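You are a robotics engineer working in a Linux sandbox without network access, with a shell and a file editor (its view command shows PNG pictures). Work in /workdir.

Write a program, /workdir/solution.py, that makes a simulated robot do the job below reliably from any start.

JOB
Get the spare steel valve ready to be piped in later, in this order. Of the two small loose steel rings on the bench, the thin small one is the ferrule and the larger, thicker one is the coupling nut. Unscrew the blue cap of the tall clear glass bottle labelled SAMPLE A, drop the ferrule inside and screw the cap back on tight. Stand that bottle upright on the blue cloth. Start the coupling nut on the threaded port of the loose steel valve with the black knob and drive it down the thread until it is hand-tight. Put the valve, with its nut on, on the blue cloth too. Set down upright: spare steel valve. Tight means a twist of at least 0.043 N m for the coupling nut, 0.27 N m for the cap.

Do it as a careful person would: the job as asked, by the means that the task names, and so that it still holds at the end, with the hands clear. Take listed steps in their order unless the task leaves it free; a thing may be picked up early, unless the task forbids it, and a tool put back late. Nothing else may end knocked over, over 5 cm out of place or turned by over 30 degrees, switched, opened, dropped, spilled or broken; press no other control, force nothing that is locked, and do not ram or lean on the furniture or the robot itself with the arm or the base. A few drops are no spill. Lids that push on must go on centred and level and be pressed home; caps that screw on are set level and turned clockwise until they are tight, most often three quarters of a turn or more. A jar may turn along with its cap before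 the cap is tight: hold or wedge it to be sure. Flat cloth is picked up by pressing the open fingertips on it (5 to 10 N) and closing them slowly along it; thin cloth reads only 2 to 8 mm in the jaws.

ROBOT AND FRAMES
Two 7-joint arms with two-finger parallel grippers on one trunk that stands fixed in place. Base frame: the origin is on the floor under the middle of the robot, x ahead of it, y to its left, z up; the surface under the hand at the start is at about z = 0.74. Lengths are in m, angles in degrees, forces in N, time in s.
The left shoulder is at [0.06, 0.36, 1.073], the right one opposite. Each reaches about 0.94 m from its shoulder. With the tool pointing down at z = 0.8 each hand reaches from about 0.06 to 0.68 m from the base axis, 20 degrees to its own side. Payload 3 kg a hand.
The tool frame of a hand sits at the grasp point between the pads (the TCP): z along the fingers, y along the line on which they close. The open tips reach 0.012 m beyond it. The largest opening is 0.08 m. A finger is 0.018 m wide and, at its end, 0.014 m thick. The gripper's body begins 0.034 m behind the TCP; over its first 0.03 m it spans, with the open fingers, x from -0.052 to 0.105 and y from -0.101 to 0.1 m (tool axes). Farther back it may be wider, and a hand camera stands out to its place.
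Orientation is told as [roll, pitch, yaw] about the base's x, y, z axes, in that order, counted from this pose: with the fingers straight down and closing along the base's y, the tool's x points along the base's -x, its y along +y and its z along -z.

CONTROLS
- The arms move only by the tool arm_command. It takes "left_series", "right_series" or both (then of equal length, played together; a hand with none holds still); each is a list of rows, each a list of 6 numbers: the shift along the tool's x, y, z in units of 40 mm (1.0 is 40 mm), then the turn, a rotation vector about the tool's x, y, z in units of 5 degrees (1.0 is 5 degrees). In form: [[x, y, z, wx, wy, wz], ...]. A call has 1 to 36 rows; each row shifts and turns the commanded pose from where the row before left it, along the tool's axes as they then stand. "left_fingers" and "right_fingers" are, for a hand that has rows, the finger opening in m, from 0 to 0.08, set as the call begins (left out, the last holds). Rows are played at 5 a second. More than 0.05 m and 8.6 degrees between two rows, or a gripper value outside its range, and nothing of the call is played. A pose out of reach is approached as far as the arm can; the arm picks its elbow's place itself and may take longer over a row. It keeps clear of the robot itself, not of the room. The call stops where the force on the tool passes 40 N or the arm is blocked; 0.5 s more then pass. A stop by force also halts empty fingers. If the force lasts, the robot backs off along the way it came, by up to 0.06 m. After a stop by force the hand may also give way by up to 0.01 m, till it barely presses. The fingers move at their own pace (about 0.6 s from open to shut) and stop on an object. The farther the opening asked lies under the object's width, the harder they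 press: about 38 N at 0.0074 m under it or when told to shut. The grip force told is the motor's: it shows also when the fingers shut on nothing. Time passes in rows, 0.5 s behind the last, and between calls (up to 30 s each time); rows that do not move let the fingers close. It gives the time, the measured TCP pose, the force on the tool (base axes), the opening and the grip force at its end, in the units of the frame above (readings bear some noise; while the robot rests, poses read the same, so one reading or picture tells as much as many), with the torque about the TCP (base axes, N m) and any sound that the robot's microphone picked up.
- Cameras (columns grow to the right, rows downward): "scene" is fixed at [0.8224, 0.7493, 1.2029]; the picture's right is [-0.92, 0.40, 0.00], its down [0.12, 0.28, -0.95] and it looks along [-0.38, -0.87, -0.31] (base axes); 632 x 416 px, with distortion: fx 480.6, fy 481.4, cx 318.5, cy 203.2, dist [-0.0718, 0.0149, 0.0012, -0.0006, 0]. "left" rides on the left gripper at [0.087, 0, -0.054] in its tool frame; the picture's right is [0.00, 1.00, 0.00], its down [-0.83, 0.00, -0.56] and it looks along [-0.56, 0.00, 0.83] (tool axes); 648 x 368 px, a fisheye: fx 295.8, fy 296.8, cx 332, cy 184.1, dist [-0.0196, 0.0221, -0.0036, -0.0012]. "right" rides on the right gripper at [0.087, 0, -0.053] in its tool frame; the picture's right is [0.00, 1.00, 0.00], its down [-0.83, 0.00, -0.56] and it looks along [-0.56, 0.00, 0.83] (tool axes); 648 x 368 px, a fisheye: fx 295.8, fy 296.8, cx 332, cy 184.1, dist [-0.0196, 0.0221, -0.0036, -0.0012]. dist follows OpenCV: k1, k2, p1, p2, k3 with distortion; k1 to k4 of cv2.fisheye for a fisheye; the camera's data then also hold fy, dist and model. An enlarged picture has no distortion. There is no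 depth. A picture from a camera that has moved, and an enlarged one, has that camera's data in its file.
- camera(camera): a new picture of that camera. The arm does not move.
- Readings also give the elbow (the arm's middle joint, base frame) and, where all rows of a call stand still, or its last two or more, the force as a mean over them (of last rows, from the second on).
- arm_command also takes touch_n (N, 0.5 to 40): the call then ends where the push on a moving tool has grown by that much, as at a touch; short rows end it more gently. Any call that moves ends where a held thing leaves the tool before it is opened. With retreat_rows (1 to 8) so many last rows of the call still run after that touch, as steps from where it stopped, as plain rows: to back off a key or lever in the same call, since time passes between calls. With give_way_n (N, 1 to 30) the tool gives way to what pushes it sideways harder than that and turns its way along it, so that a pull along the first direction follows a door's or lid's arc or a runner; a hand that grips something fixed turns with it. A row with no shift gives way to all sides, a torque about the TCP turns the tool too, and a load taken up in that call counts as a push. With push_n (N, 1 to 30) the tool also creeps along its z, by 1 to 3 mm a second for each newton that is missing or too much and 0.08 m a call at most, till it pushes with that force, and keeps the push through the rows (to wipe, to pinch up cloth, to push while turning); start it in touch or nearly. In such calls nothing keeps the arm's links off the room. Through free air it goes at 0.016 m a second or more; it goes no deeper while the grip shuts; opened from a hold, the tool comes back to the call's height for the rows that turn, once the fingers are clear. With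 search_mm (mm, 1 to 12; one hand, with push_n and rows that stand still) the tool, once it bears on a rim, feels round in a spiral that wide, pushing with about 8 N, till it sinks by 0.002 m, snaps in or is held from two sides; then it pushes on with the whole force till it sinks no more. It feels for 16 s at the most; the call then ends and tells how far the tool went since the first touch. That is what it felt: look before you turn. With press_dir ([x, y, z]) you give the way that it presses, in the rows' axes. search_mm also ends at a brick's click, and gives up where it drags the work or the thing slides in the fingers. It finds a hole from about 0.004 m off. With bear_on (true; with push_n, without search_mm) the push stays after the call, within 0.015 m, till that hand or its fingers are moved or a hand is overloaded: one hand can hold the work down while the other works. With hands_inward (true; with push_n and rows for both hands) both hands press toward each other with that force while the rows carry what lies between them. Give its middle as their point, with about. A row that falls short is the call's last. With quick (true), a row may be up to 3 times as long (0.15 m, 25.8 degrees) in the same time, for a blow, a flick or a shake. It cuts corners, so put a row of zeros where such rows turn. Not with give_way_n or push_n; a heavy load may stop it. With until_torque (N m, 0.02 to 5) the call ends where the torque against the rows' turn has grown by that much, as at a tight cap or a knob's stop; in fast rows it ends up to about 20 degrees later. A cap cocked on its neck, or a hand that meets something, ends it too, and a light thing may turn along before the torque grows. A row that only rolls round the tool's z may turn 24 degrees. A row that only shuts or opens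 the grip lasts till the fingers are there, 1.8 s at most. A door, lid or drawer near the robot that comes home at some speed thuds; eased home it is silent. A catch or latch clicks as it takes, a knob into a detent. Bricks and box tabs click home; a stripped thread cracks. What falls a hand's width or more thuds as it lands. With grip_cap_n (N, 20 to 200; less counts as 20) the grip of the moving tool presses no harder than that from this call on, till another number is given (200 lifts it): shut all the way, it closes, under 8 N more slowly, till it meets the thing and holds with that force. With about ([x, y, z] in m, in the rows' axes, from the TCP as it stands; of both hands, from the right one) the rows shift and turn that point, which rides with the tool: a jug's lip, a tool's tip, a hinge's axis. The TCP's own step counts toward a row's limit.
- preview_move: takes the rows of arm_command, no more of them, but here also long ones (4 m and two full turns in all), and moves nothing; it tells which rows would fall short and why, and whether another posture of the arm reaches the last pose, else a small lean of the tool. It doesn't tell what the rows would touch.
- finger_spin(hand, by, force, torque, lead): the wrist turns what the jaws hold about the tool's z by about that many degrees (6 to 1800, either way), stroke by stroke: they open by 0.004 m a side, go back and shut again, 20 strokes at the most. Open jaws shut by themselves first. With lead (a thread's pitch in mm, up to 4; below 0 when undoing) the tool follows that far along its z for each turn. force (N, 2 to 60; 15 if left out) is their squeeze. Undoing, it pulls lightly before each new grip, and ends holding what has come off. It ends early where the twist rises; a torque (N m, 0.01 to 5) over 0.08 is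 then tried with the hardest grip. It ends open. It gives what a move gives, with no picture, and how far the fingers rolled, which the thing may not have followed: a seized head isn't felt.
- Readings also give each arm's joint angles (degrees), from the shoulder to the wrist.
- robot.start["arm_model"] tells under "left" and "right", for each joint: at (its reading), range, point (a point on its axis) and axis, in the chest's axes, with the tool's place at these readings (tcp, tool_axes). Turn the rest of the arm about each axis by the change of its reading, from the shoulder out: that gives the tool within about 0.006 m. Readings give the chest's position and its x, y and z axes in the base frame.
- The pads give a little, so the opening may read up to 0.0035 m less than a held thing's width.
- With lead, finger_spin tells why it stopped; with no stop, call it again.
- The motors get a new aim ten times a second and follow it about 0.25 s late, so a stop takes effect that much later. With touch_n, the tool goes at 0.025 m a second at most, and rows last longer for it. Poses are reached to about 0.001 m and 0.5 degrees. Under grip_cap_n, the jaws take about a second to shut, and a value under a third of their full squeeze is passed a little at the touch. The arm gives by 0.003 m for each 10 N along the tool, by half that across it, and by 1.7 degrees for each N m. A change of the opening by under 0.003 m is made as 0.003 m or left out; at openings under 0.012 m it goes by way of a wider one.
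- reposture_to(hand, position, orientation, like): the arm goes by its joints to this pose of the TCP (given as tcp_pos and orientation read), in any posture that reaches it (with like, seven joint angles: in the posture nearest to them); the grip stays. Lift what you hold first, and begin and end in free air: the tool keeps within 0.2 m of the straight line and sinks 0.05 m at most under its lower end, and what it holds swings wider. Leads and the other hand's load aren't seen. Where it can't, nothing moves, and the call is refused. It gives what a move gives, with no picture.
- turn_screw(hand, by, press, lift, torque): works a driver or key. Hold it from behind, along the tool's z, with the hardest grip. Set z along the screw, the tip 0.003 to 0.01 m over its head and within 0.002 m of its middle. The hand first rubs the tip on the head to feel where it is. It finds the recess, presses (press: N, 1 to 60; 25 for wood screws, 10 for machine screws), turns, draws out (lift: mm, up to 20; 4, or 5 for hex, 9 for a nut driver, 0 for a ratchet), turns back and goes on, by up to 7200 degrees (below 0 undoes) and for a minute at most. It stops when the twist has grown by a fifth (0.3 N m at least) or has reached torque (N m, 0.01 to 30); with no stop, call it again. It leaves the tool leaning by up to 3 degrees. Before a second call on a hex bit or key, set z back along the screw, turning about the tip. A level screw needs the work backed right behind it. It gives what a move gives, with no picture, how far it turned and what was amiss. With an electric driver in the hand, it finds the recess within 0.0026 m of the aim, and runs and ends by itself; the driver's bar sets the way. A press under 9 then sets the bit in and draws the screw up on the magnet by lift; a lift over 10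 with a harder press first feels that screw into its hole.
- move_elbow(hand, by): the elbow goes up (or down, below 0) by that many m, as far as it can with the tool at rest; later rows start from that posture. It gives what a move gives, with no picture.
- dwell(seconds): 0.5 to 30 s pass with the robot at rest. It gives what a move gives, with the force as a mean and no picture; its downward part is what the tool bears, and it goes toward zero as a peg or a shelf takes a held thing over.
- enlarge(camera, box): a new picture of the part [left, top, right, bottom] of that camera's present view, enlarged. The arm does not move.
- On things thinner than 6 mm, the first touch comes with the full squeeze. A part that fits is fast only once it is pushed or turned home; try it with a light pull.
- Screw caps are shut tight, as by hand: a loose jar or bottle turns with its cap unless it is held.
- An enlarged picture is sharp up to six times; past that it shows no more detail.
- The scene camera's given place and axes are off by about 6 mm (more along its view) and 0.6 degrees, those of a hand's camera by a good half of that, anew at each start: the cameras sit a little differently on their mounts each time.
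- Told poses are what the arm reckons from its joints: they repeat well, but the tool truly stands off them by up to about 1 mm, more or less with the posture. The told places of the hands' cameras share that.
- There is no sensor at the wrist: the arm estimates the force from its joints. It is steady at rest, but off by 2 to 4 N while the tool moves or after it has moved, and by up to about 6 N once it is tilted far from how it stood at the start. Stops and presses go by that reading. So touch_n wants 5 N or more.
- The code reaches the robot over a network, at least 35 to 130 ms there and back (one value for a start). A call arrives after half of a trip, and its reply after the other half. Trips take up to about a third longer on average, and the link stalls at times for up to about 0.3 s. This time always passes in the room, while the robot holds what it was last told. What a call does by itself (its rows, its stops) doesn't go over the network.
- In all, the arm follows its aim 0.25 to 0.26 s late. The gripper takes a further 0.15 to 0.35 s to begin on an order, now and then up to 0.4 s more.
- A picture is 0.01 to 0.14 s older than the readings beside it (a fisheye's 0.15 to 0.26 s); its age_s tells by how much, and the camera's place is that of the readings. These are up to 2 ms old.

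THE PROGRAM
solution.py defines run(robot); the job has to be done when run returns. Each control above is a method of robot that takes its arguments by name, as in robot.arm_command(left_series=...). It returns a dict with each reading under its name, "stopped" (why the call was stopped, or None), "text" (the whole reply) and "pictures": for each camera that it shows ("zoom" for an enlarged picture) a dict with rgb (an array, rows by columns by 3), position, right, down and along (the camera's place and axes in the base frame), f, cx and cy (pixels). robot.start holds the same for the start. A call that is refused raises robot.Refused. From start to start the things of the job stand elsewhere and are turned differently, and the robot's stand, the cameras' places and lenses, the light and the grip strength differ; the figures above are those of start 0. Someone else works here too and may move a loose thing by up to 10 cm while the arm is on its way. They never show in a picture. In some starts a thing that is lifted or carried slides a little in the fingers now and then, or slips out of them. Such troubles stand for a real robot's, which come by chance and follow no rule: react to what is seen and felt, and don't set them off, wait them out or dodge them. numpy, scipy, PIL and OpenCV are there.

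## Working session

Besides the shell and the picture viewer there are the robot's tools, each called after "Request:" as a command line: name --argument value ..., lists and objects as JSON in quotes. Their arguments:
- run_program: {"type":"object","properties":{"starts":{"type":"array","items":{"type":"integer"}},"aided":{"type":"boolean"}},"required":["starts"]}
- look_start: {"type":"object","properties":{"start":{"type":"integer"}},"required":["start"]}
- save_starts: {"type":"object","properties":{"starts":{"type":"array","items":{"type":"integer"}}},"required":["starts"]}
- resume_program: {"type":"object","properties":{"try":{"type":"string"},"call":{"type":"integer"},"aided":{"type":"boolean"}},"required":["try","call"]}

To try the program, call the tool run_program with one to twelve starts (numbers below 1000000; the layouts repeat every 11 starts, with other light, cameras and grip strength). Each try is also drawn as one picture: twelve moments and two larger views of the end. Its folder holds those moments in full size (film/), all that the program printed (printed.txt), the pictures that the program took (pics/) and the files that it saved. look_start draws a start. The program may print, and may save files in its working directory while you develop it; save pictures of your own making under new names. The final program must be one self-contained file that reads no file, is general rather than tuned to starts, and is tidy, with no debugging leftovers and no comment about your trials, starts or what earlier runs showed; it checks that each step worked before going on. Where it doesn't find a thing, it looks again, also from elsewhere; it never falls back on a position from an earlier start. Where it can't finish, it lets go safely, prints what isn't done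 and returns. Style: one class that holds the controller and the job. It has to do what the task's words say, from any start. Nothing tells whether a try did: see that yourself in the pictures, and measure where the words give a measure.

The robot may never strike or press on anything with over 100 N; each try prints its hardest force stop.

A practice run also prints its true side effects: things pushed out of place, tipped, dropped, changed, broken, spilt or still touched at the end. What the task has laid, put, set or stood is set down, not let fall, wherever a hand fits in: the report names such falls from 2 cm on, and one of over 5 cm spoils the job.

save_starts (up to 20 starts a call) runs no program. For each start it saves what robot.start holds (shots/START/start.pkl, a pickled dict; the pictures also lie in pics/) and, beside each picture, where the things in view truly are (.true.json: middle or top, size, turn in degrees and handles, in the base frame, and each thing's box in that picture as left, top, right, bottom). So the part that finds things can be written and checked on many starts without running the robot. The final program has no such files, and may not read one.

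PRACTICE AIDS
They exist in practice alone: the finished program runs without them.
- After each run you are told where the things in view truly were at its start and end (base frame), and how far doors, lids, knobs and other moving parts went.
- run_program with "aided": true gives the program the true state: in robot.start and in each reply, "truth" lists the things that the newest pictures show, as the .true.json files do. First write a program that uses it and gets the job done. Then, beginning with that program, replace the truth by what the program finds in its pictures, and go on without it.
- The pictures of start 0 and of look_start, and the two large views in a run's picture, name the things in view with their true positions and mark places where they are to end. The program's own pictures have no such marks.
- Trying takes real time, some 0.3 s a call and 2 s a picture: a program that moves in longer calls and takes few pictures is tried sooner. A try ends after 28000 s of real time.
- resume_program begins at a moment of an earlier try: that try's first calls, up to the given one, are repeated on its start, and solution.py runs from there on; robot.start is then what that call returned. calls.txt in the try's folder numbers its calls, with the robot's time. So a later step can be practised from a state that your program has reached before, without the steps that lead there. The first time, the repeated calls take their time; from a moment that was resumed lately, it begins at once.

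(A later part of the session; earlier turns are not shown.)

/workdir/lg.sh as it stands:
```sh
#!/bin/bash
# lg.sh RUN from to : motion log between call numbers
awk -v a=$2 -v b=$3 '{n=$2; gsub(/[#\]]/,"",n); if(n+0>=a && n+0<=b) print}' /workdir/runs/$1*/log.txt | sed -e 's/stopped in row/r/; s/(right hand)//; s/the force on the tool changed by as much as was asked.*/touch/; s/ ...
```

Request:
run_program --starts '[30,31,33,34,35,36,37,38,39,40]' --aided true

```text
start 30: the program ran to its end; ended at 723 s after 397 calls; force stops 1, the hardest at 40 N; side effects: none; picture: runs/028_start30/film.png
truly, at the start (base frame, m): lab bottle middle [0.555, -0.252, 0.808], turned -169.0 degrees; steel ferrule middle [0.787, -0.148, 0.744], turned 24.0 degrees; wiping cloth middle [0.417, 0.148, 0.741], its own corners [[0.294, 0.274, 0.741], [0.29, 0.035, 0.741], [0.531, 0.028, 0.741], [0.536, 0.267, 0.741]], 100% lying open; spare angle valve middle [0.434, -0.324, 0.79], turned -104.0 degrees; front organiser lid middle [0.697, 0.277, 0.896], turned to -0.0 degrees (shut 0.0, open 100.0); second organiser lid middle [0.754, 0.277, 0.896], turned to -0.0 degrees (shut 0.0, open 100.0); cap middle [0.555, -0.252, 0.869], turned -169.0 degrees; third organiser lid middle [0.811, 0.277, 0.896], turned to -0.0 degrees (shut 0.0, open 100.0); slit foam collar middle [0.765, -0.386, 0.907]; foam pad middle [0.762, -0.384, 0.882]; ultrasonic cleaner lid middle [0.762, -0.396, 0.867], turned to -0.0 degrees (shut 0.0, open 100.0); rear organiser lid middle [0.868, 0.277, 0.896], turned to -0.0 degrees (shut 0.0, open 100.0); centring ring middle [0.694, 0.329, 0.832], turned -50.0 degrees; flange clamp jaw middle [0.817, 0.28, 0.836], turned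 to -0.0 degrees (shut 0.0, open 110.0); lid middle [0.59, 0.36, 0.829], turned -90.0 degrees; soapy water tray middle [0.578, -0.4, 0.761], turned -90.0 degrees
truly, at the end (base frame, m): lab bottle middle [0.469, 0.199, 0.809], turned 171.0 degrees; steel ferrule middle [0.468, 0.199, 0.75], turned -5.0 degrees; wiping cloth middle [0.417, 0.148, 0.741], its own corners [[0.294, 0.274, 0.741], [0.29, 0.035, 0.741], [0.531, 0.028, 0.741], [0.536, 0.267, 0.741]], 100% lying open; spare angle valve middle [0.371, 0.102, 0.791], turned 114.0 degrees; slit foam collar middle [0.765, -0.386, 0.907]; soapy water tray middle [0.578, -0.4, 0.761], turned -90.0 degrees; foam pad middle [0.762, -0.384, 0.882]; ultrasonic cleaner lid middle [0.762, -0.396, 0.867], turned to -0.0 degrees (shut 0.0, open 100.0); cap middle [0.469, 0.199, 0.87], turned 130.0 degrees; lid middle [0.59, 0.44, 0.829], turned -90.0 degrees; lid middle [0.59, 0.36, 0.829], turned -90.0 degrees; ultrasonic cleaner start key middle [0.754, -0.293, 0.815], slid to -0.0 (shut 0.0, open 0.002); lab thermometer middle [0.31, -0.55, 0.745], turned -90.0 degrees; silica gel jar middle [0.59, 0.44, 0.786], turned -90.0 degrees; measuring jug middle [0.64, -0.65, 0.812], turned -70.0 degrees; ultrasonic cleaner middle [0.771, -0.394, 0.802], turned -91.0 degrees
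truly, parts that move: front organiser lid turns from 0 (shut) to 100 (open) degrees: -0 at the start, -0 to -0 on the way, -0 at the end; second organiser lid turns from 0 (shut) to 100 (open) degrees: -0 at the start, -0 to -0 on the way, -0 at the end; third organiser lid turns from 0 (shut) to 100 (open) degrees: -0 at the start, -0 to -0 on the way, -0 at the end; ultrasonic cleaner lid turns from 0 (shut) to 100 (open) degrees: -0 at the start, -0 to -0 on the way, -0 at the end; rear organiser lid turns from 0 (shut) to 100 (open) degrees: -0 at the start, -0 to -0 on the way, -0 at the end; flange clamp jaw turns from 0 (shut) to 110 (open) degrees: -0 at the start, -0 to -0 on the way, -0 at the end; ultrasonic cleaner start key slides from 0 (shut) to 2 (open) mm: -0 at the start, -0 to -0 on the way, -0 at the end; spare valve knob turns from 0 (shut) to 180 (open) degrees: -0 at the start, -0 to -0 on the way, 0 at the end
Done.

start 31: the program ran to its end; ended at 870 s after 478 calls; force stops 0; side effects: none; picture: runs/028_start31/film.png
truly, at the start (base frame, m): lab bottle middle [0.54, -0.239, 0.808], turned 30.0 degrees; steel ferrule middle [0.707, -0.332, 0.744], turned -38.0 degrees; wiping cloth middle [0.417, 0.048, 0.741], its own corners [[0.294, 0.174, 0.741], [0.29, -0.065, 0.741], [0.531, -0.072, 0.741], [0.536, 0.167, 0.741]], 100% lying open; spare angle valve middle [0.348, -0.418, 0.79], turned -37.0 degrees; cap middle [0.54, -0.239, 0.869], turned 30.0 degrees; front organiser lid middle [0.697, 0.177, 0.896], turned to -0.0 degrees (shut 0.0, open 100.0); second organiser lid middle [0.754, 0.177, 0.896], turned to -0.0 degrees (shut 0.0, open 100.0); spare valve knob middle [0.303, -0.387, 0.764],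 turned to -0.0 degrees (shut 0.0, open 180.0); marker pen middle [0.655, -0.075, 0.749], turned -82.0 degrees; lid middle [0.59, 0.26, 0.829], turned -90.0 degrees
truly, at the end (base frame, m): lab bottle middle [0.466, 0.091, 0.809], turned 19.0 degrees; steel ferrule middle [0.468, 0.09, 0.75], turned 144.0 degrees; wiping cloth middle [0.417, 0.048, 0.741], its own corners [[0.294, 0.174, 0.741], [0.29, -0.065, 0.741], [0.531, -0.072, 0.741], [0.536, 0.167, 0.741]], 100% lying open; spare angle valve middle [0.369, -0.007, 0.791], turned 121.0 degrees; slit foam collar middle [0.765, -0.487, 0.907]; soapy water tray middle [0.578, -0.5, 0.761], turned -90.0 degrees; foam pad middle [0.762, -0.484, 0.882]; ultrasonic cleaner lid middle [0.762, -0.496, 0.867], turned to -0.0 degrees (shut 0.0, open 100.0); lid middle [0.59, 0.34, 0.829], turned -90.0 degrees; ultrasonic cleaner start key middle [0.754, -0.393, 0.815], slid to -0.0 (shut 0.0, open 0.002); lid middle [0.59, 0.26, 0.829], turned -90.0 degrees; coupling nut middle [0.371, -0.007, 0.835], turned 60.0 degrees
truly, parts that move: front organiser lid turns from 0 (shut) to 100 (open) degrees: -0 at the start, -0 to -0 on the way, -0 at the end; second organiser lid turns from 0 (shut) to 100 (open) degrees: -0 at the start, -0 to -0 on the way, -0 at the end; spare valve knob turns from 0 (shut) to 180 (open) degrees: -0 at the start, -0 to -0 on the way, 0 at the end; ultrasonic cleaner lid turns from 0 (shut) to 100 (open) degrees: -0 at the start, -0 to -0 on the way, -0 at the end; ultrasonic cleaner start key slides from 0 (shut) to 2 (open) mm: -0 at the start, -0 to -0 on the way, -0 at the end; third organiser lid turns from 0 (shut) to 100 (open) degrees: -0 at the start, -0 to -0 on the way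, -0 at the end; lower rod holder bolt turns from 0 (shut) to 360 (open) degrees: 0 at the start, 0 to 0 on the way, 0 at the end; lower rod holder slides from 0 (shut) to 170 (open) mm: 0 at the start, 0 to 0 on the way, 0 at the end
Done.

start 33: the program ran to its end; ended at 698 s after 393 calls; force stops 0; side effects: none; picture: runs/028_start33/film.png
truly, at the start (base frame, m): lab bottle middle [0.595, -0.219, 0.808], turned 124.0 degrees; steel ferrule middle [0.782, -0.204, 0.744], turned -31.0 degrees; wiping cloth middle [0.417, 0.148, 0.741], its own corners [[0.295, 0.274, 0.741], [0.29, 0.035, 0.741], [0.531, 0.028, 0.741], [0.536, 0.267, 0.741]], 100% lying open; spare angle valve middle [0.468, -0.358, 0.79], turned -130.0 degrees; cap middle [0.595, -0.219, 0.869], turned 124.0 degrees; spare valve knob middle [0.501, -0.314, 0.764], turned to -0.0 degrees (shut 0.0, open 180.0); slit foam collar middle [0.765, -0.387, 0.907]; foam pad middle [0.762, -0.384, 0.882]; ultrasonic cleaner lid middle [0.762, -0.396, 0.867], turned to -0.0 degrees (shut 0.0, open 100.0); soapy water tray middle [0.578, -0.4, 0.761], turned -90.0 degrees
truly, at the end (base frame, m): lab bottle middle [0.467, 0.198, 0.809], turned 109.0 degrees; steel ferrule middle [0.467, 0.197, 0.75], turned 159.0 degrees; wiping cloth middle [0.417, 0.148, 0.741], its own corners [[0.295, 0.274, 0.741], [0.29, 0.035, 0.741], [0.531, 0.028, 0.741], [0.536, 0.267, 0.741]], 100% lying open; spare angle valve middle [0.371, 0.104, 0.791], turned 113.0 degrees; slit foam collar middle [0.765, -0.387, 0.907]; soapy water tray middle [0.578, -0.4, 0.761], turned -90.0 degrees; foam pad middle [0.762, -0.384, 0.882]; ultrasonic cleaner lid middle [0.762, -0.396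, 0.867], turned to -0.0 degrees (shut 0.0, open 100.0); cap middle [0.467, 0.198, 0.869], turned 63.0 degrees; lid middle [0.59, 0.44, 0.829], turned -90.0 degrees; lid middle [0.59, 0.36, 0.829], turned -90.0 degrees; ultrasonic cleaner start key middle [0.754, -0.293, 0.815], slid to -0.0 (shut 0.0, open 0.002); lab thermometer middle [0.31, -0.55, 0.745], turned -90.0 degrees; silica gel jar middle [0.59, 0.44, 0.786], turned -90.0 degrees; measuring jug middle [0.64, -0.65, 0.812], turned -70.0 degrees; ultrasonic cleaner middle [0.771, -0.394, 0.802], turned -92.0 degrees
truly, parts that move: spare valve knob turns from 0 (shut) to 180 (open) degrees: -0 at the start, -0 to -0 on the way, 0 at the end; ultrasonic cleaner lid turns from 0 (shut) to 100 (open) degrees: -0 at the start, -0 to -0 on the way, -0 at the end; ultrasonic cleaner start key slides from 0 (shut) to 2 (open) mm: -0 at the start, -0 to -0 on the way, -0 at the end; front organiser lid turns from 0 (shut) to 100 (open) degrees: -0 at the start, -0 to -0 on the way, -0 at the end; second organiser lid turns from 0 (shut) to 100 (open) degrees: -0 at the start, -0 to -0 on the way, -0 at the end; lower rod holder slides from 0 (shut) to 170 (open) mm: 0 at the start, 0 to 0 on the way, 0 at the end; lower rod holder bolt turns from 0 (shut) to 360 (open) degrees: 0 at the start, 0 to 0 on the way, 0 at the end; third organiser lid turns from 0 (shut) to 100 (open) degrees: -0 at the start, -0 to -0 on the way, -0 at the end
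Done.

start 34: the program ran to its end; ended at 744 s after 417 calls; force stops 0; side effects: none; picture: runs/028_start34/film.png
truly, at the start (base frame, m): lab bottle middle [0.49, -0.218, 0.808], turned -128.0 degrees; steel ferrule middle [0.853, -0.144, 0.744], turned 164.0 degrees; wiping cloth middle [0.367, 0.098, 0.741], its own corners [[0.244, 0.224, 0.741], [0.24, -0.015, 0.741], [0.481, -0.022, 0.741], [0.486, 0.217, 0.741]], 100% lying open; spare angle valve middle [0.39, -0.497, 0.79], turned -39.0 degrees; front organiser lid middle [0.647, 0.227, 0.896], turned to -0.0 degrees (shut 0.0, open 100.0); second organiser lid middle [0.704, 0.227, 0.896], turned to -0.0 degrees (shut 0.0, open 100.0); blank flange middle [0.702, 0.149, 0.834], turned 30.0 degrees; third organiser lid middle [0.761, 0.227, 0.896], turned to -0.0 degrees (shut 0.0, open 100.0); flange clamp jaw middle [0.769, 0.142, 0.836], turned to -0.0 degrees (shut 0.0, open 110.0); blank flange middle [0.703, 0.201, 0.834], turned -10.0 degrees; cap middle [0.49, -0.218, 0.869], turned -128.0 degrees; rear organiser lid middle [0.818, 0.227, 0.896], turned to -0.0 degrees (shut 0.0, open 100.0); marker pen middle [0.605, -0.025, 0.749], turned -82.0 degrees; blank flange middle [0.701, 0.253, 0.834], turned -50.0 degrees; flange clamp jaw middle [0.767, 0.23, 0.836], turned to -0.0 degrees (shut 0.0, open 110.0); lid middle [0.54, 0.31, 0.829], turned -90.0 degrees
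truly, at the end (base frame, m): lab bottle middle [0.422, 0.151, 0.809], turned -138.0 degrees; steel ferrule middle [0.419, 0.152, 0.75], turned 132.0 degrees; wiping cloth middle [0.367, 0.098, 0.741], its own corners [[0.244, 0.224, 0.741], [0.24, -0.015, 0.741], [0.481, -0.022, 0.741], [0.486, 0.217, 0.741]], 100% lying open; spare angle valve middle [0.323, 0.057, 0.791], turned 79.0 degrees; slit foam collar middle [0.715, -0.436, 0.907]; foam pad middle [0.712, -0.434, 0.882]; ultrasonic cleaner lid middle [0.712, -0.446, 0.867], turned to -0.0 degrees (shut 0.0, open 100.0); soapy water tray middle [0.528, -0.45, 0.761], turned -90.0 degrees; lid middle [0.54, 0.39, 0.829], turned -90.0 degrees; ultrasonic cleaner start key middle [0.704, -0.343, 0.815], slid to -0.0 (shut 0.0, open 0.002); lid middle [0.54, 0.31, 0.829], turned -90.0 degrees; cap middle [0.422, 0.151, 0.87], turned 179.0 degrees; ultrasonic cleaner middle [0.721, -0.444, 0.802], turned -91.0 degrees; silica gel jar middle [0.54, 0.39, 0.786], turned -90.0 degrees; silica sand jar middle [0.54, 0.31, 0.786], turned -90.0 degrees
truly, parts that move: front organiser lid turns from 0 (shut) to 100 (open) degrees: -0 at the start, -0 to -0 on the way, -0 at the end; second organiser lid turns from 0 (shut) to 100 (open) degrees: -0 at the start, -0 to -0 on the way, -0 at the end; third organiser lid turns from 0 (shut) to 100 (open) degrees: -0 at the start, -0 to -0 on the way, -0 at the end; flange clamp jaw turns from 0 (shut) to 110 (open) degrees: -0 at the start, -0 to -0 on the way, -0 at the end; rear organiser lid turns from 0 (shut) to 100 (open) degrees: -0 at the start, -0 to -0 on the way, -0 at the end; flange clamp jaw turns from 0 (shut) to 110 (open) degrees: -0 at the start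, -0 to -0 on the way, -0 at the end; spare valve knob turns from 0 (shut) to 180 (open) degrees: -0 at the start, -0 to -0 on the way, 0 at the end; ultrasonic cleaner lid turns from 0 (shut) to 100 (open) degrees: -0 at the start, -0 to -0 on the way, -0 at the end
Done.

start 35: the program ran to its end; ended at 725 s after 405 calls; force stops 0; side effects: none; picture: runs/028_start35/film.png
truly, at the start (base frame, m): lab bottle middle [0.513, -0.234, 0.808], turned -14.0 degrees; steel ferrule middle [0.726, -0.148, 0.744], turned -107.0 degrees; wiping cloth middle [0.367, 0.098, 0.741], its own corners [[0.244, 0.224, 0.741], [0.24, -0.015, 0.741], [0.481, -0.022, 0.741], [0.486, 0.217, 0.741]], 100% lying open; spare angle valve middle [0.309, -0.196, 0.79], turned -144.0 degrees; front organiser lid middle [0.647, 0.227, 0.896], turned to -0.0 degrees (shut 0.0, open 100.0); slit foam collar middle [0.715, -0.436, 0.907]; foam pad middle [0.712, -0.434, 0.882]; second organiser lid middle [0.704, 0.227, 0.896], turned to -0.0 degrees (shut 0.0, open 100.0); cap middle [0.513, -0.234, 0.869], turned -14.0 degrees; ultrasonic cleaner lid middle [0.712, -0.446, 0.867], turned to -0.0 degrees (shut 0.0, open 100.0); third organiser lid middle [0.761, 0.227, 0.896], turned to -0.0 degrees (shut 0.0, open 100.0); lid middle [0.54, 0.31, 0.829], turned -90.0 degrees; ultrasonic cleaner start key middle [0.704, -0.343, 0.815], slid to -0.0 (shut 0.0, open 0.002); flange clamp middle [0.748, 0.142, 0.836], turned -90.0 degrees; soapy water tray middle [0.528, -0.45, 0.761], turned -90.0 degrees; rear organiser lid middle [0.818, 0.227, 0.896], turned to -0.0 degrees (shut 0.0, open 100.0)
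truly, at the end (base frame, m): lab bottle middle [0.421, 0.151, 0.809], turned -21.0 degrees; steel ferrule middle [0.42, 0.15, 0.75], turned -131.0 degrees; wiping cloth middle [0.367, 0.098, 0.741], its own corners [[0.244, 0.224, 0.741], [0.24, -0.015, 0.741], [0.481, -0.022, 0.741], [0.486, 0.217, 0.741]], 100% lying open; spare angle valve middle [0.309, 0.068, 0.791], turned 119.0 degrees; slit foam collar middle [0.715, -0.436, 0.907]; foam pad middle [0.712, -0.434, 0.882]; ultrasonic cleaner lid middle [0.712, -0.446, 0.867], turned to -0.0 degrees (shut 0.0, open 100.0); soapy water tray middle [0.528, -0.45, 0.761], turned -90.0 degrees; lid middle [0.54, 0.39, 0.829], turned -90.0 degrees; ultrasonic cleaner start key middle [0.704, -0.343, 0.815], slid to -0.0 (shut 0.0, open 0.002); lid middle [0.54, 0.31, 0.829], turned -90.0 degrees; cap middle [0.421, 0.151, 0.87], turned -70.0 degrees; ultrasonic cleaner middle [0.721, -0.444, 0.802], turned -91.0 degrees; silica gel jar middle [0.54, 0.39, 0.786], turned -90.0 degrees; silica sand jar middle [0.54, 0.31, 0.786], turned -90.0 degrees; front organiser lid middle [0.647, 0.227, 0.896], turned to -0.0 degrees (shut 0.0, open 100.0)
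truly, parts that move: front organiser lid turns from 0 (shut) to 100 (open) degrees: -0 at the start, -0 to -0 on the way, -0 at the end; second organiser lid turns from 0 (shut) to 100 (open) degrees: -0 at the start, -0 to -0 on the way, -0 at the end; ultrasonic cleaner lid turns from 0 (shut) to 100 (open) degrees: -0 at the start, -0 to -0 on the way, -0 at the end; third organiser lid turns from 0 (shut) to 100 (open) degrees: -0 at the start, -0 to -0 on the way, -0 at the end; ultrasonic cleaner start key slides from 0 (shut) to 2 (open) mm: -0 at the start, -0 to -0 on the way, -0 at the end; rear organiser lid turns from 0 (shut) to 100 (open) degrees: -0 at the start, -0 to -0 on the way, -0 at the end; spare valve knob turns from 0 (shut) to 180 (open) degrees: -0 at the start, -0 to -0 on the way, 0 at the end; lower rod holder bolt turns from 0 (shut) to 360 (open) degrees: 0 at the start, 0 to 0 on the way, 0 at the end
Done.

start 36: the program ran to its end; ended at 730 s after 391 calls; force stops 0; side effects: none; picture: runs/028_start36/film.png
truly, at the start (base frame, m): lab bottle middle [0.541, -0.294, 0.808], turned 100.0 degrees; steel ferrule middle [0.676, -0.379, 0.744], turned 121.0 degrees; wiping cloth middle [0.367, -0.002, 0.741], its own corners [[0.244, 0.124, 0.741], [0.24, -0.115, 0.741], [0.481, -0.122, 0.741], [0.486, 0.117, 0.741]], 100% lying open; spare angle valve middle [0.299, -0.269, 0.79], turned 68.0 degrees; front organiser lid middle [0.647, 0.127, 0.896], turned to -0.0 degrees (shut 0.0, open 100.0); centring ring middle [0.646, 0.023, 0.832], turned 70.0 degrees; second organiser lid middle [0.704, 0.127, 0.896], turned to -0.0 degrees (shut 0.0, open 100.0); centring ring middle [0.644, 0.075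, 0.832], turned 30.0 degrees; centring ring middle [0.646, 0.127, 0.832], turned -10.0 degrees; third organiser lid middle [0.761, 0.127, 0.896], turned to -0.0 degrees (shut 0.0, open 100.0); cap middle [0.541, -0.294, 0.869], turned 100.0 degrees; slit foam collar middle [0.715, -0.536, 0.907]; lid middle [0.54, 0.21, 0.829], turned -90.0 degrees; centring ring middle [0.644, 0.179, 0.832], turned -50.0 degrees; flange clamp jaw middle [0.769, 0.042, 0.836], turned to -0.0 degrees (shut 0.0, open 110.0); foam pad middle [0.712, -0.534, 0.882]
truly, at the end (base frame, m): lab bottle middle [0.421, 0.043, 0.809], turned 99.0 degrees; steel ferrule middle [0.412, 0.031, 0.75], turned -38.0 degrees; wiping cloth middle [0.367, -0.002, 0.741], its own corners [[0.244, 0.124, 0.741], [0.24, -0.115, 0.741], [0.481, -0.122, 0.741], [0.486, 0.117, 0.741]], 100% lying open; spare angle valve middle [0.323, -0.054, 0.791], turned 125.0 degrees; slit foam collar middle [0.715, -0.536, 0.907]; foam pad middle [0.712, -0.534, 0.882]; ultrasonic cleaner start key middle [0.704, -0.443, 0.815], slid to -0.0 (shut 0.0, open 0.002); ultrasonic cleaner lid middle [0.712, -0.546, 0.867], turned to -0.0 degrees (shut 0.0, open 100.0); lid middle [0.54, 0.29, 0.829], turned -90.0 degrees; soapy water tray middle [0.528, -0.55, 0.761], turned -90.0 degrees; coupling nut middle [0.326, -0.054, 0.835], turned 38.0 degrees; spare valve knob middle [0.356, -0.098, 0.764], turned to 0.0 degrees (shut 0.0, open 180.0); lid middle [0.54, 0.21, 0.829], turned -90.0 degrees; silica gel jar middle [0.54, 0.29, 0.786], turned -90.0 degrees
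truly, parts that move: front organiser lid turns from 0 (shut) to 100 (open) degrees: -0 at the start, -0 to -0 on the way, -0 at the end; second organiser lid turns from 0 (shut) to 100 (open) degrees: -0 at the start, -0 to -0 on the way, -0 at the end; third organiser lid turns from 0 (shut) to 100 (open) degrees: -0 at the start, -0 to -0 on the way, -0 at the end; flange clamp jaw turns from 0 (shut) to 110 (open) degrees: -0 at the start, -0 to -0 on the way, -0 at the end; ultrasonic cleaner lid turns from 0 (shut) to 100 (open) degrees: -0 at the start, -0 to -0 on the way, -0 at the end; ultrasonic cleaner start key slides from 0 (shut) to 2 (open) mm: -0 at the start, -0 to -0 on the way, -0 at the end; spare valve knob turns from 0 (shut) to 180 (open) degrees: -0 at the start, -0 to -0 on the way, 0 at the end; lower rod holder bolt turns from 0 (shut) to 360 (open) degrees: 0 at the start, 0 to 0 on the way, 0 at the end
Done.

start 37: the program ran to its end; ended at 851 s after 510 calls; force stops 0; side effects: none; picture: runs/028_start37/film.png
truly, at the start (base frame, m): lab bottle middle [0.504, -0.075, 0.808], turned -55.0 degrees; steel ferrule middle [0.79, -0.121, 0.744], turned 159.0 degrees; wiping cloth middle [0.367, 0.098, 0.741], its own corners [[0.244, 0.224, 0.741], [0.24, -0.015, 0.741], [0.481, -0.022, 0.741], [0.486, 0.217, 0.741]], 100% lying open; spare angle valve middle [0.337, -0.397, 0.79], turned -48.0 degrees; cap middle [0.504, -0.075, 0.869], turned -55.0 degrees; slit foam collar middle [0.715, -0.436, 0.907]; foam pad middle [0.712, -0.434, 0.882]; ultrasonic cleaner lid middle [0.712, -0.446, 0.867], turned to -0.0 degrees (shut 0.0, open 100.0); ultrasonic cleaner start key middle [0.704, -0.343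, 0.815], slid to -0.0 (shut 0.0, open 0.002); spare valve knob middle [0.299, -0.357, 0.764], turned to -0.0 degrees (shut 0.0, open 180.0); soapy water tray middle [0.528, -0.45, 0.761], turned -90.0 degrees; front organiser lid middle [0.647, 0.227, 0.896], turned to -0.0 degrees (shut 0.0, open 100.0); ultrasonic cleaner middle [0.721, -0.444, 0.802], turned -91.0 degrees; lid middle [0.54, 0.31, 0.829], turned -90.0 degrees
truly, at the end (base frame, m): lab bottle middle [0.421, 0.151, 0.809], turned -70.0 degrees; steel ferrule middle [0.42, 0.153, 0.75], turned 141.0 degrees; wiping cloth middle [0.367, 0.098, 0.741], its own corners [[0.244, 0.224, 0.741], [0.24, -0.015, 0.741], [0.481, -0.022, 0.741], [0.486, 0.217, 0.741]], 100% lying open; spare angle valve middle [0.39, -0.278, 0.79], turned 151.0 degrees; slit foam collar middle [0.715, -0.436, 0.907]; spare valve knob middle [0.439, -0.302, 0.764], turned to 0.0 degrees (shut 0.0, open 180.0); foam pad middle [0.712, -0.434, 0.882]; coupling nut middle [0.379, -0.37, 0.747], turned -104.0 degrees; ultrasonic cleaner lid middle [0.712, -0.446, 0.867], turned to -0.0 degrees (shut 0.0, open 100.0); soapy water tray middle [0.528, -0.45, 0.761], turned -90.0 degrees; lid middle [0.54, 0.39, 0.829], turned -90.0 degrees; ultrasonic cleaner start key middle [0.704, -0.343, 0.815], slid to -0.0 (shut 0.0, open 0.002); lid middle [0.54, 0.31, 0.829], turned -90.0 degrees; cap middle [0.421, 0.151, 0.87], turned -105.0 degrees; silica gel jar middle [0.54, 0.39, 0.786], turned -90.0 degrees; ultrasonic cleaner middle [0.721, -0.444, 0.802], turned -91.0 degrees
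truly, parts that move: ultrasonic cleaner lid turns from 0 (shut) to 100 (open) degrees: -0 at the start, -0 to -0 on the way, -0 at the end; ultrasonic cleaner start key slides from 0 (shut) to 2 (open) mm: -0 at the start, -0 to -0 on the way, -0 at the end; spare valve knob turns from 0 (shut) to 180 (open) degrees: -0 at the start, -0 to -0 on the way, 0 at the end; front organiser lid turns from 0 (shut) to 100 (open) degrees: -0 at the start, -0 to -0 on the way, -0 at the end; second organiser lid turns from 0 (shut) to 100 (open) degrees: -0 at the start, -0 to -0 on the way, -0 at the end; third organiser lid turns from 0 (shut) to 100 (open) degrees: -0 at the start, -0 to -0 on the way, -0 at the end; rear organiser lid turns from 0 (shut) to 100 (open) degrees: -0 at the start, -0 to -0 on the way, -0 at the end; tube furnace upper latch turns from 0 (shut) to 100 (open) degrees: 14 at the start, 14 to 14 on the way, 14 at the end
trouble 193 stand_bottle the right hand was held up (stopped in row 5 (right hand): the held thing left the tool; the commanded pose is
trouble 388 fit_nut the nut jammed on the thread
trouble 447 fit_nut the nut is not to be found within reach
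trouble 501 fit_nut the nut is not to be found within reach
Stopped: the nut is not to be found within reach. Not done: screw the nut onto the valve; stand the valve on the cloth; check that the bottle is still on the cloth.

start 38: the program ran to its end; ended at 749 s after 412 calls; force stops 0; side effects: none; picture: runs/028_start38/film.png
truly, at the start (base frame, m): lab bottle middle [0.481, -0.086, 0.808], turned 137.0 degrees; steel ferrule middle [0.68, -0.129, 0.744], turned -20.0 degrees; wiping cloth middle [0.367, 0.098, 0.741], its own corners [[0.244, 0.224, 0.741], [0.24, -0.015, 0.741], [0.481, -0.022, 0.741], [0.486, 0.217, 0.741]], 100% lying open; spare angle valve middle [0.384, -0.412, 0.79], turned -170.0 degrees; front organiser lid middle [0.647, 0.227, 0.896], turned to -0.0 degrees (shut 0.0, open 100.0); second organiser lid middle [0.704, 0.227, 0.896], turned to -0.0 degrees (shut 0.0, open 100.0); cap middle [0.481, -0.086, 0.869], turned 137.0 degrees; third organiser lid middle [0.761, 0.227, 0.896], turned to -0.0 degrees (shut 0.0, open 100.0); lid middle [0.54, 0.31, 0.829], turned -90.0 degrees; slit foam collar middle [0.715, -0.436, 0.907]; rear organiser lid middle [0.818, 0.227, 0.896], turned to -0.0 degrees (shut 0.0, open 100.0); foam pad middle [0.712, -0.434, 0.882]; silica sand jar middle [0.54, 0.31, 0.786], turned -90.0 degrees; ultrasonic cleaner lid middle [0.712, -0.446, 0.867], turned to -0.0 degrees (shut 0.0, open 100.0); marker pen middle [0.605, -0.025, 0.749], turned -82.0 degrees; lid middle [0.54, 0.39, 0.829], turned -90.0 degrees
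truly, at the end (base frame, m): lab bottle middle [0.42, 0.152, 0.809], turned 125.0 degrees; steel ferrule middle [0.42, 0.151, 0.75], turned -36.0 degrees; wiping cloth middle [0.367, 0.098, 0.741], its own corners [[0.244, 0.224, 0.741], [0.24, -0.015, 0.741], [0.481, -0.022, 0.741], [0.486, 0.217, 0.741]], 100% lying open; spare angle valve middle [0.31, 0.067, 0.791], turned 120.0 degrees; slit foam collar middle [0.715, -0.436, 0.907]; foam pad middle [0.712, -0.434, 0.882]; ultrasonic cleaner lid middle [0.712, -0.446, 0.867], turned to -0.0 degrees (shut 0.0, open 100.0); soapy water tray middle [0.528, -0.45, 0.761], turned -90.0 degrees; lid middle [0.54, 0.39, 0.829], turned -90.0 degrees; ultrasonic cleaner start key middle [0.704, -0.343, 0.815], slid to -0.0 (shut 0.0, open 0.002); lid middle [0.54, 0.31, 0.829], turned -90.0 degrees; cap middle [0.42, 0.152, 0.87], turned 82.0 degrees; silica gel jar middle [0.54, 0.39, 0.786], turned -90.0 degrees; ultrasonic cleaner middle [0.721, -0.444, 0.802], turned -91.0 degrees; silica sand jar middle [0.54, 0.31, 0.786], turned -90.0 degrees; front organiser lid middle [0.647, 0.227, 0.896], turned to -0.0 degrees (shut 0.0, open 100.0)
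truly, parts that move: front organiser lid turns from 0 (shut) to 100 (open) degrees: -0 at the start, -0 to -0 on the way, -0 at the end; second organiser lid turns from 0 (shut) to 100 (open) degrees: -0 at the start, -0 to -0 on the way, -0 at the end; third organiser lid turns from 0 (shut) to 100 (open) degrees: -0 at the start, -0 to -0 on the way, -0 at the end; rear organiser lid turns from 0 (shut) to 100 (open) degrees: -0 at the start, -0 to -0 on the way, -0 at the end; ultrasonic cleaner lid turns from 0 (shut) to 100 (open) degrees: -0 at the start, -0 to -0 on the way, -0 at the end; spare valve knob turns from 0 (shut) to 180 (open) degrees: -0 at the start, -0 to -0 on the way, 0 at the end; ultrasonic cleaner start key slides from 0 (shut) to 2 (open) mm: -0 at the start, -0 to -0 on the way, -0 at the end; lower rod holder bolt turns from 0 (shut) to 360 (open) degrees: 0 at the start, 0 to 0 on the way, 0 at the end
Done.

start 39: the program ran to its end; ended at 736 s after 414 calls; force stops 0; side effects: none; picture: runs/028_start39/film.png
truly, at the start (base frame, m): lab bottle middle [0.587, -0.384, 0.808], turned 0.0 degrees; steel ferrule middle [0.731, -0.294, 0.744], turned 78.0 degrees; wiping cloth middle [0.417, -0.052, 0.741], its own corners [[0.294, 0.074, 0.741], [0.29, -0.165, 0.741], [0.531, -0.172, 0.741], [0.536, 0.067, 0.741]], 100% lying open; spare angle valve middle [0.439, -0.269, 0.79], turned 6.0 degrees; cap middle [0.587, -0.384, 0.869], turned 0.0 degrees; spare valve knob middle [0.385, -0.278, 0.764], turned to -0.0 degrees (shut 0.0, open 180.0); lid middle [0.59, 0.16, 0.829], turned -90.0 degrees; soapy water tray middle [0.578, -0.6, 0.761], turned -90.0 degrees; slit foam collar middle [0.765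, -0.586, 0.907]; front organiser lid middle [0.697, 0.077, 0.896], turned to -0.0 degrees (shut 0.0, open 100.0)
truly, at the end (base frame, m): lab bottle middle [0.469, -0.006, 0.809], turned -8.0 degrees; steel ferrule middle [0.468, -0.007, 0.75], turned 77.0 degrees; wiping cloth middle [0.417, -0.052, 0.741], its own corners [[0.294, 0.074, 0.741], [0.29, -0.165, 0.741], [0.531, -0.172, 0.741], [0.536, 0.067, 0.741]], 100% lying open; spare angle valve middle [0.359, -0.091, 0.791], turned 143.0 degrees; coupling nut middle [0.362, -0.09, 0.835], turned 118.0 degrees; spare valve knob middle [0.405, -0.122, 0.764], turned to 0.0 degrees (shut 0.0, open 180.0); cap middle [0.469, -0.006, 0.87], turned -49.0 degrees; slit foam collar middle [0.765, -0.586, 0.907]; ultrasonic cleaner start key middle [0.754, -0.493, 0.815], slid to -0.0 (shut 0.0, open 0.002); soapy water tray middle [0.578, -0.6, 0.761], turned -90.0 degrees; foam pad middle [0.762, -0.584, 0.882]; marker pen middle [0.655, -0.175, 0.749], turned -82.0 degrees; lid middle [0.59, 0.24, 0.829], turned -90.0 degrees
truly, parts that move: spare valve knob turns from 0 (shut) to 180 (open) degrees: -0 at the start, -0 to -0 on the way, 0 at the end; front organiser lid turns from 0 (shut) to 100 (open) degrees: -0 at the start, -0 to -0 on the way, -0 at the end; ultrasonic cleaner start key slides from 0 (shut) to 2 (open) mm: -0 at the start, -0 to -0 on the way, -0 at the end; ultrasonic cleaner lid turns from 0 (shut) to 100 (open) degrees: -0 at the start, -0 to -0 on the way, -0 at the end; second organiser lid turns from 0 (shut) to 100 (open) degrees: -0 at the start, -0 to -0 on the way, -0 at the end; third organiser lid turns from 0 (shut) to 100 (open) degrees: -0 at the start, -0 to -0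 on the way, -0 at the end; rear organiser lid turns from 0 (shut) to 100 (open) degrees: -0 at the start, -0 to -0 on the way, -0 at the end; lower rod holder bolt turns from 0 (shut) to 360 (open) degrees: 0 at the start, 0 to 0 on the way, 0 at the end
Done.

start 40: the program ran to its end; ended at 719 s after 401 calls; force stops 0; side effects: none; picture: runs/028_start40/film.png
truly, at the start (base frame, m): lab bottle middle [0.544, -0.224, 0.808], turned 62.0 degrees; steel ferrule middle [0.725, -0.13, 0.744], turned -83.0 degrees; wiping cloth middle [0.367, 0.098, 0.741], its own corners [[0.244, 0.224, 0.741], [0.24, -0.015, 0.741], [0.481, -0.022, 0.741], [0.486, 0.217, 0.741]], 100% lying open; spare angle valve middle [0.393, -0.484, 0.79], turned 107.0 degrees; cap middle [0.544, -0.224, 0.869], turned 62.0 degrees; slit foam collar middle [0.715, -0.436, 0.907]; foam pad middle [0.712, -0.434, 0.882]; front organiser lid middle [0.647, 0.227, 0.896], turned to -0.0 degrees (shut 0.0, open 100.0); ultrasonic cleaner lid middle [0.712, -0.446, 0.867], turned to -0.0 degrees (shut 0.0, open 100.0); second organiser lid middle [0.704, 0.227, 0.896], turned to -0.0 degrees (shut 0.0, open 100.0); centring ring middle [0.644, 0.175, 0.832], turned 30.0 degrees; soapy water tray middle [0.528, -0.45, 0.761], turned -90.0 degrees; spare valve knob middle [0.412, -0.536, 0.764], turned to -0.0 degrees (shut 0.0, open 180.0); third organiser lid middle [0.761, 0.227, 0.896], turned to -0.0 degrees (shut 0.0, open 100.0); marker pen middle [0.605, -0.025, 0.749], turned -82.0 degrees; ultrasonic cleaner start key middle [0.704, -0.343, 0.815], slid to -0.0 (shut 0.0, open 0.002)
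truly, at the end (base frame, m): lab bottle middle [0.422, 0.15, 0.809], turned 50.0 degrees; steel ferrule middle [0.422, 0.151, 0.75], turned -99.0 degrees; wiping cloth middle [0.367, 0.098, 0.741], its own corners [[0.244, 0.224, 0.741], [0.24, -0.015, 0.741], [0.481, -0.022, 0.741], [0.486, 0.217, 0.741]], 100% lying open; spare angle valve middle [0.322, 0.056, 0.791], turned 108.0 degrees; slit foam collar middle [0.715, -0.436, 0.907]; foam pad middle [0.712, -0.434, 0.882]; ultrasonic cleaner lid middle [0.712, -0.446, 0.867], turned to -0.0 degrees (shut 0.0, open 100.0); soapy water tray middle [0.528, -0.45, 0.761], turned -90.0 degrees; lid middle [0.54, 0.39, 0.829], turned -90.0 degrees; ultrasonic cleaner start key middle [0.704, -0.343, 0.815], slid to -0.0 (shut 0.0, open 0.002); lid middle [0.54, 0.31, 0.829], turned -90.0 degrees; cap middle [0.422, 0.15, 0.87], turned 18.0 degrees; ultrasonic cleaner middle [0.721, -0.444, 0.802], turned -91.0 degrees; silica gel jar middle [0.54, 0.39, 0.786], turned -90.0 degrees; silica sand jar middle [0.54, 0.31, 0.786], turned -90.0 degrees
truly, parts that move: front organiser lid turns from 0 (shut) to 100 (open) degrees: -0 at the start, -0 to -0 on the way, -0 at the end; ultrasonic cleaner lid turns from 0 (shut) to 100 (open) degrees: -0 at the start, -0 to -0 on the way, -0 at the end; second organiser lid turns from 0 (shut) to 100 (open) degrees: -0 at the start, -0 to -0 on the way, -0 at the end; spare valve knob turns from 0 (shut) to 180 (open) degrees: -0 at the start, -0 to -0 on the way, 0 at the end; third organiser lid turns from 0 (shut) to 100 (open) degrees: -0 at the start, -0 to -0 on the way, -0 at the end; ultrasonic cleaner start key slides from 0 (shut) to 2 (open) mm: -0 at the start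, -0 to -0 on the way, -0 at the end; lower rod holder slides from 0 (shut) to 170 (open) mm: 0 at the start, 0 to 0 on the way, 0 at the end; rear organiser lid turns from 0 (shut) to 100 (open) degrees: -0 at the start, -0 to -0 on the way, -0 at the end
Done.
```

```bash
cd /workdir && python ev.py 028 && ./lg.sh 028_start37 365 400 220
```

```text
028_start30 f0.6 b0.76 c0.86 n0.5 v0.86 
028_start31 f0.57 b0.64 c0.7 n0.49 v0.41 #117 straighten; #185 straighten; #392 valve unseen [0.33]; #408 valve unseen [0.3]
028_start33 f0.44 b0.75 c0.87 n0.62 v0.66 
028_start34 f0.52 b0.69 c0.91 n0.65 v0.67 
028_start35 f0.66 b0.75 c0.88 n0.68 v0.46 
028_start36 f0.57 b0.71 c0.92 n0.64 v0.46 
028_start37 f0.49 b0.72 c0.81 n0.55 v0.44 #193 TROUBLE stand_bottle (' ( row 5 : the held thing left the tool; the commanded pose ; #201 bottle unseen [0.33]; #306 valve slid [3.3 0.3 0.1] tilt 4; #315 valve moved [-7.1  4.6]; #388 TROUBLE fit_nut ('the nut jammed on the thread'); #447 TROUBLE fit_nut ('the nut is not to be found within reach'); #461 straighten; #501 TROUBLE fit_nut ('the nut is not to be found within reach')
028_start38 f0.54 b0.69 c0.92 n0.58 v0.5 
028_start39 f0.48 b0.69 v0.62 c0.89 n0.68 
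028_start40 f0.54 b0.49 c0.81 n0.61 v0.63 
[641 #365]    R 12  [0.3935,-0.2754,0.8466] [0.2,-0.1,128.8] F [0.2,1.5,-3.0] Tz 0.0 w 0.0328 e0.01  
[642 #366]    R 16 {'touch_n': 7} [0.3931,-0.2753,0.8482] [0.1,-0.1,128.9] F [-1.0,0.6,-1.4] Tz 0.07 w 0.0328 e0.01 STOP r 5 : touch
[644 #367]    R 3 {'fingers': 0.045} [0.3932,-0.2756,0.8491] [0.1,-0.1,128.9] F [-2.0,1.5,0.1] Tz 0.01 w 0.0448 e0.01  
[645 #368]    R 1 {'touch_n': 8} [0.3926,-0.2743,0.8464] [0.1,-0.1,129.0] F [-1.1,2.0,1.3] Tz 0.01 w 0.0448 e0.01  
[646 #369]    R 3 {'fingers': 0.045} [0.3925,-0.2744,0.8465] [0.1,-0.1,128.9] F [-1.2,2.0,1.3] Tz 0.01 w 0.0448 e0.01  
[648 #370]    R 10  [0.3932,-0.2752,0.8462] [-0.4,-0.3,59.0] F [0.7,0.8,-4.1] Tz 0.03 w 0.0448 e0.00  
[650 #371]    R 3 {'fingers': 0.0} [0.3933,-0.2754,0.8461] [-0.3,-0.3,59.0] F [0.6,-0.1,-3.5] Tz 0.03 w 0.0329 e0.00  
[653 #372]    R 12  [0.3929,-0.2748,0.8465] [0.0,0.1,128.9] F [-4.6,-1.7,-1.1] Tz -0.08 w 0.0328 e0.01  
[654 #373]    R 16 {'touch_n': 7} [0.3928,-0.2752,0.8481] [-0.1,0.1,128.8] F [-2.4,0.0,-3.8] Tz -0.2 w 0.0328 e0.01 STOP r 4 : touch
[656 #374]    R 3 {'fingers': 0.045} [0.3933,-0.2747,0.8487] [-0.1,0.1,128.8] F [-2.1,0.7,-1.5] Tz -0.16 w 0.0448 e0.01  
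[657 #375]    R 1 {'touch_n': 8} [0.3934,-0.275,0.8468] [-0.1,0.1,129.3] F [-1.0,0.3,-1.4] Tz -0.2 w 0.0448 e0.01  
[658 #376]    R 3 {'fingers': 0.045} [0.3934,-0.275,0.8469] [-0.1,0.1,129.3] F [-1.0,0.3,-1.4] Tz -0.21 w 0.0448 e0.01  
[660 #377]    R 10  [0.393,-0.2753,0.8465] [-0.1,0.1,58.8] F [-1.5,-0.1,0.0] Tz -0.2 w 0.0448 e0.00  
[662 #378]    R 3 {'fingers': 0.0} [0.3933,-0.2754,0.8466] [-0.1,0.0,58.9] F [-0.8,0.2,0.2] Tz -0.2 w 0.0329 e0.00  
[665 #379]    R 12  [0.393,-0.2754,0.8468] [0.0,-0.2,128.9] F [-3.1,-0.6,-3.1] Tz 0.11 w 0.0329 e0.01  
[666 #380]    R 15 {'touch_n': 7} [0.393,-0.2752,0.8485] [0.2,-0.3,128.9] F [-1.3,0.2,-3.7] Tz 0.02 w 0.0329 e0.01 STOP r 4 : touch
[668 #381]    R 3 {'fingers': 0.045} [0.393,-0.2754,0.8494] [0.0,0.2,128.9] F [-0.8,0.4,-2.1] Tz -0.04 w 0.0448 e0.01  
[668 #382]    R 1 {'touch_n': 8} [0.3937,-0.2747,0.8469] [0.0,0.2,128.9] F [0.2,-1.1,-1.3] Tz -0.09 w 0.0448 e0.01  
[670 #383]    R 3 {'fingers': 0.045} [0.3937,-0.2748,0.8469] [0.0,0.2,128.9] F [0.2,-1.0,-1.4] Tz -0.09 w 0.0448 e0.01  
[672 #384]    R 10  [0.392,-0.2749,0.8464] [0.2,-0.3,58.9] F [1.1,0.5,-0.1] Tz -0.1 w 0.0448 e0.00  
[673 #385]    R 1  [0.3933,-0.2753,0.8464] [0.2,0.2,59.1] F [0.3,-0.2,-1.2] Tz -0.1 w 0.0448 e0.00  
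[674 #386]    R 3 {'fingers': 0.0} [0.3935,-0.2751,0.8465] [0.1,0.2,59.2] F [0.3,-0.5,-0.7] Tz -0.13 w 0.0328 e0.00  
[678 #387]    R 12  [0.3931,-0.2753,0.8467] [0.3,0.0,129.1] F [-0.9,0.9,-3.5] Tz -0.13 w 0.0328 e0.01  
[681 #388]    R 16 {'touch_n': 7} [0.3935,-0.2754,0.8769] [-0.2,-0.2,128.9] F [1.8,0.1,-1.2] Tz -0.03 w 0.0328 e0.01  
[681 #388] TROUBLE fit_nut RuntimeError('the nut jammed on the thread')
[684 #390]    R 4  [0.3933,-0.2752,0.8892] [-0.2,-0.2,128.9] F [0.0,-0.8,-1.0] Tz -0.12 w 0.0328 e0.02  
[684 #390] PLACE nut [ 0.372 -0.424] 48 0.9
[687 #391]    R 5  [0.3935,-0.2753,0.9101] [-0.2,-0.2,128.9] F [-1.3,2.1,-2.5] Tz -0.14 w 0.0328 e0.02  
[690 #392]    R 23  [0.3786,-0.3762,0.8477] [-0.3,0.3,74.8] F [-1.7,3.3,-0.8] Tz -0.18 w 0.0 e0.01 STOP r 15 : the held thing left the tool; 
[694 #394]    R 3 {'fingers': 0.05} [0.3787,-0.3762,0.8477] [-0.3,0.3,74.8] F [-1.7,3.3,-0.7] Tz -0.17 w 0.0502 e0.01  
[695 #395]    R 4  [0.3782,-0.3759,0.897] [-0.3,0.3,74.8] F [-1.2,1.6,-2.3] Tz -0.42 w 0.0502 e0.02  
[695 #395] STEP fit_nut 1081
[695 #395] GRASP nut None
[699 #397]    R 16 {'fingers': 0.08} [0.4403,-0.3789,0.9901] [-0.1,30.1,16.8] F [-3.4,-0.2,0.5] Tz -0.07 w 0.0799 e0.00  
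```

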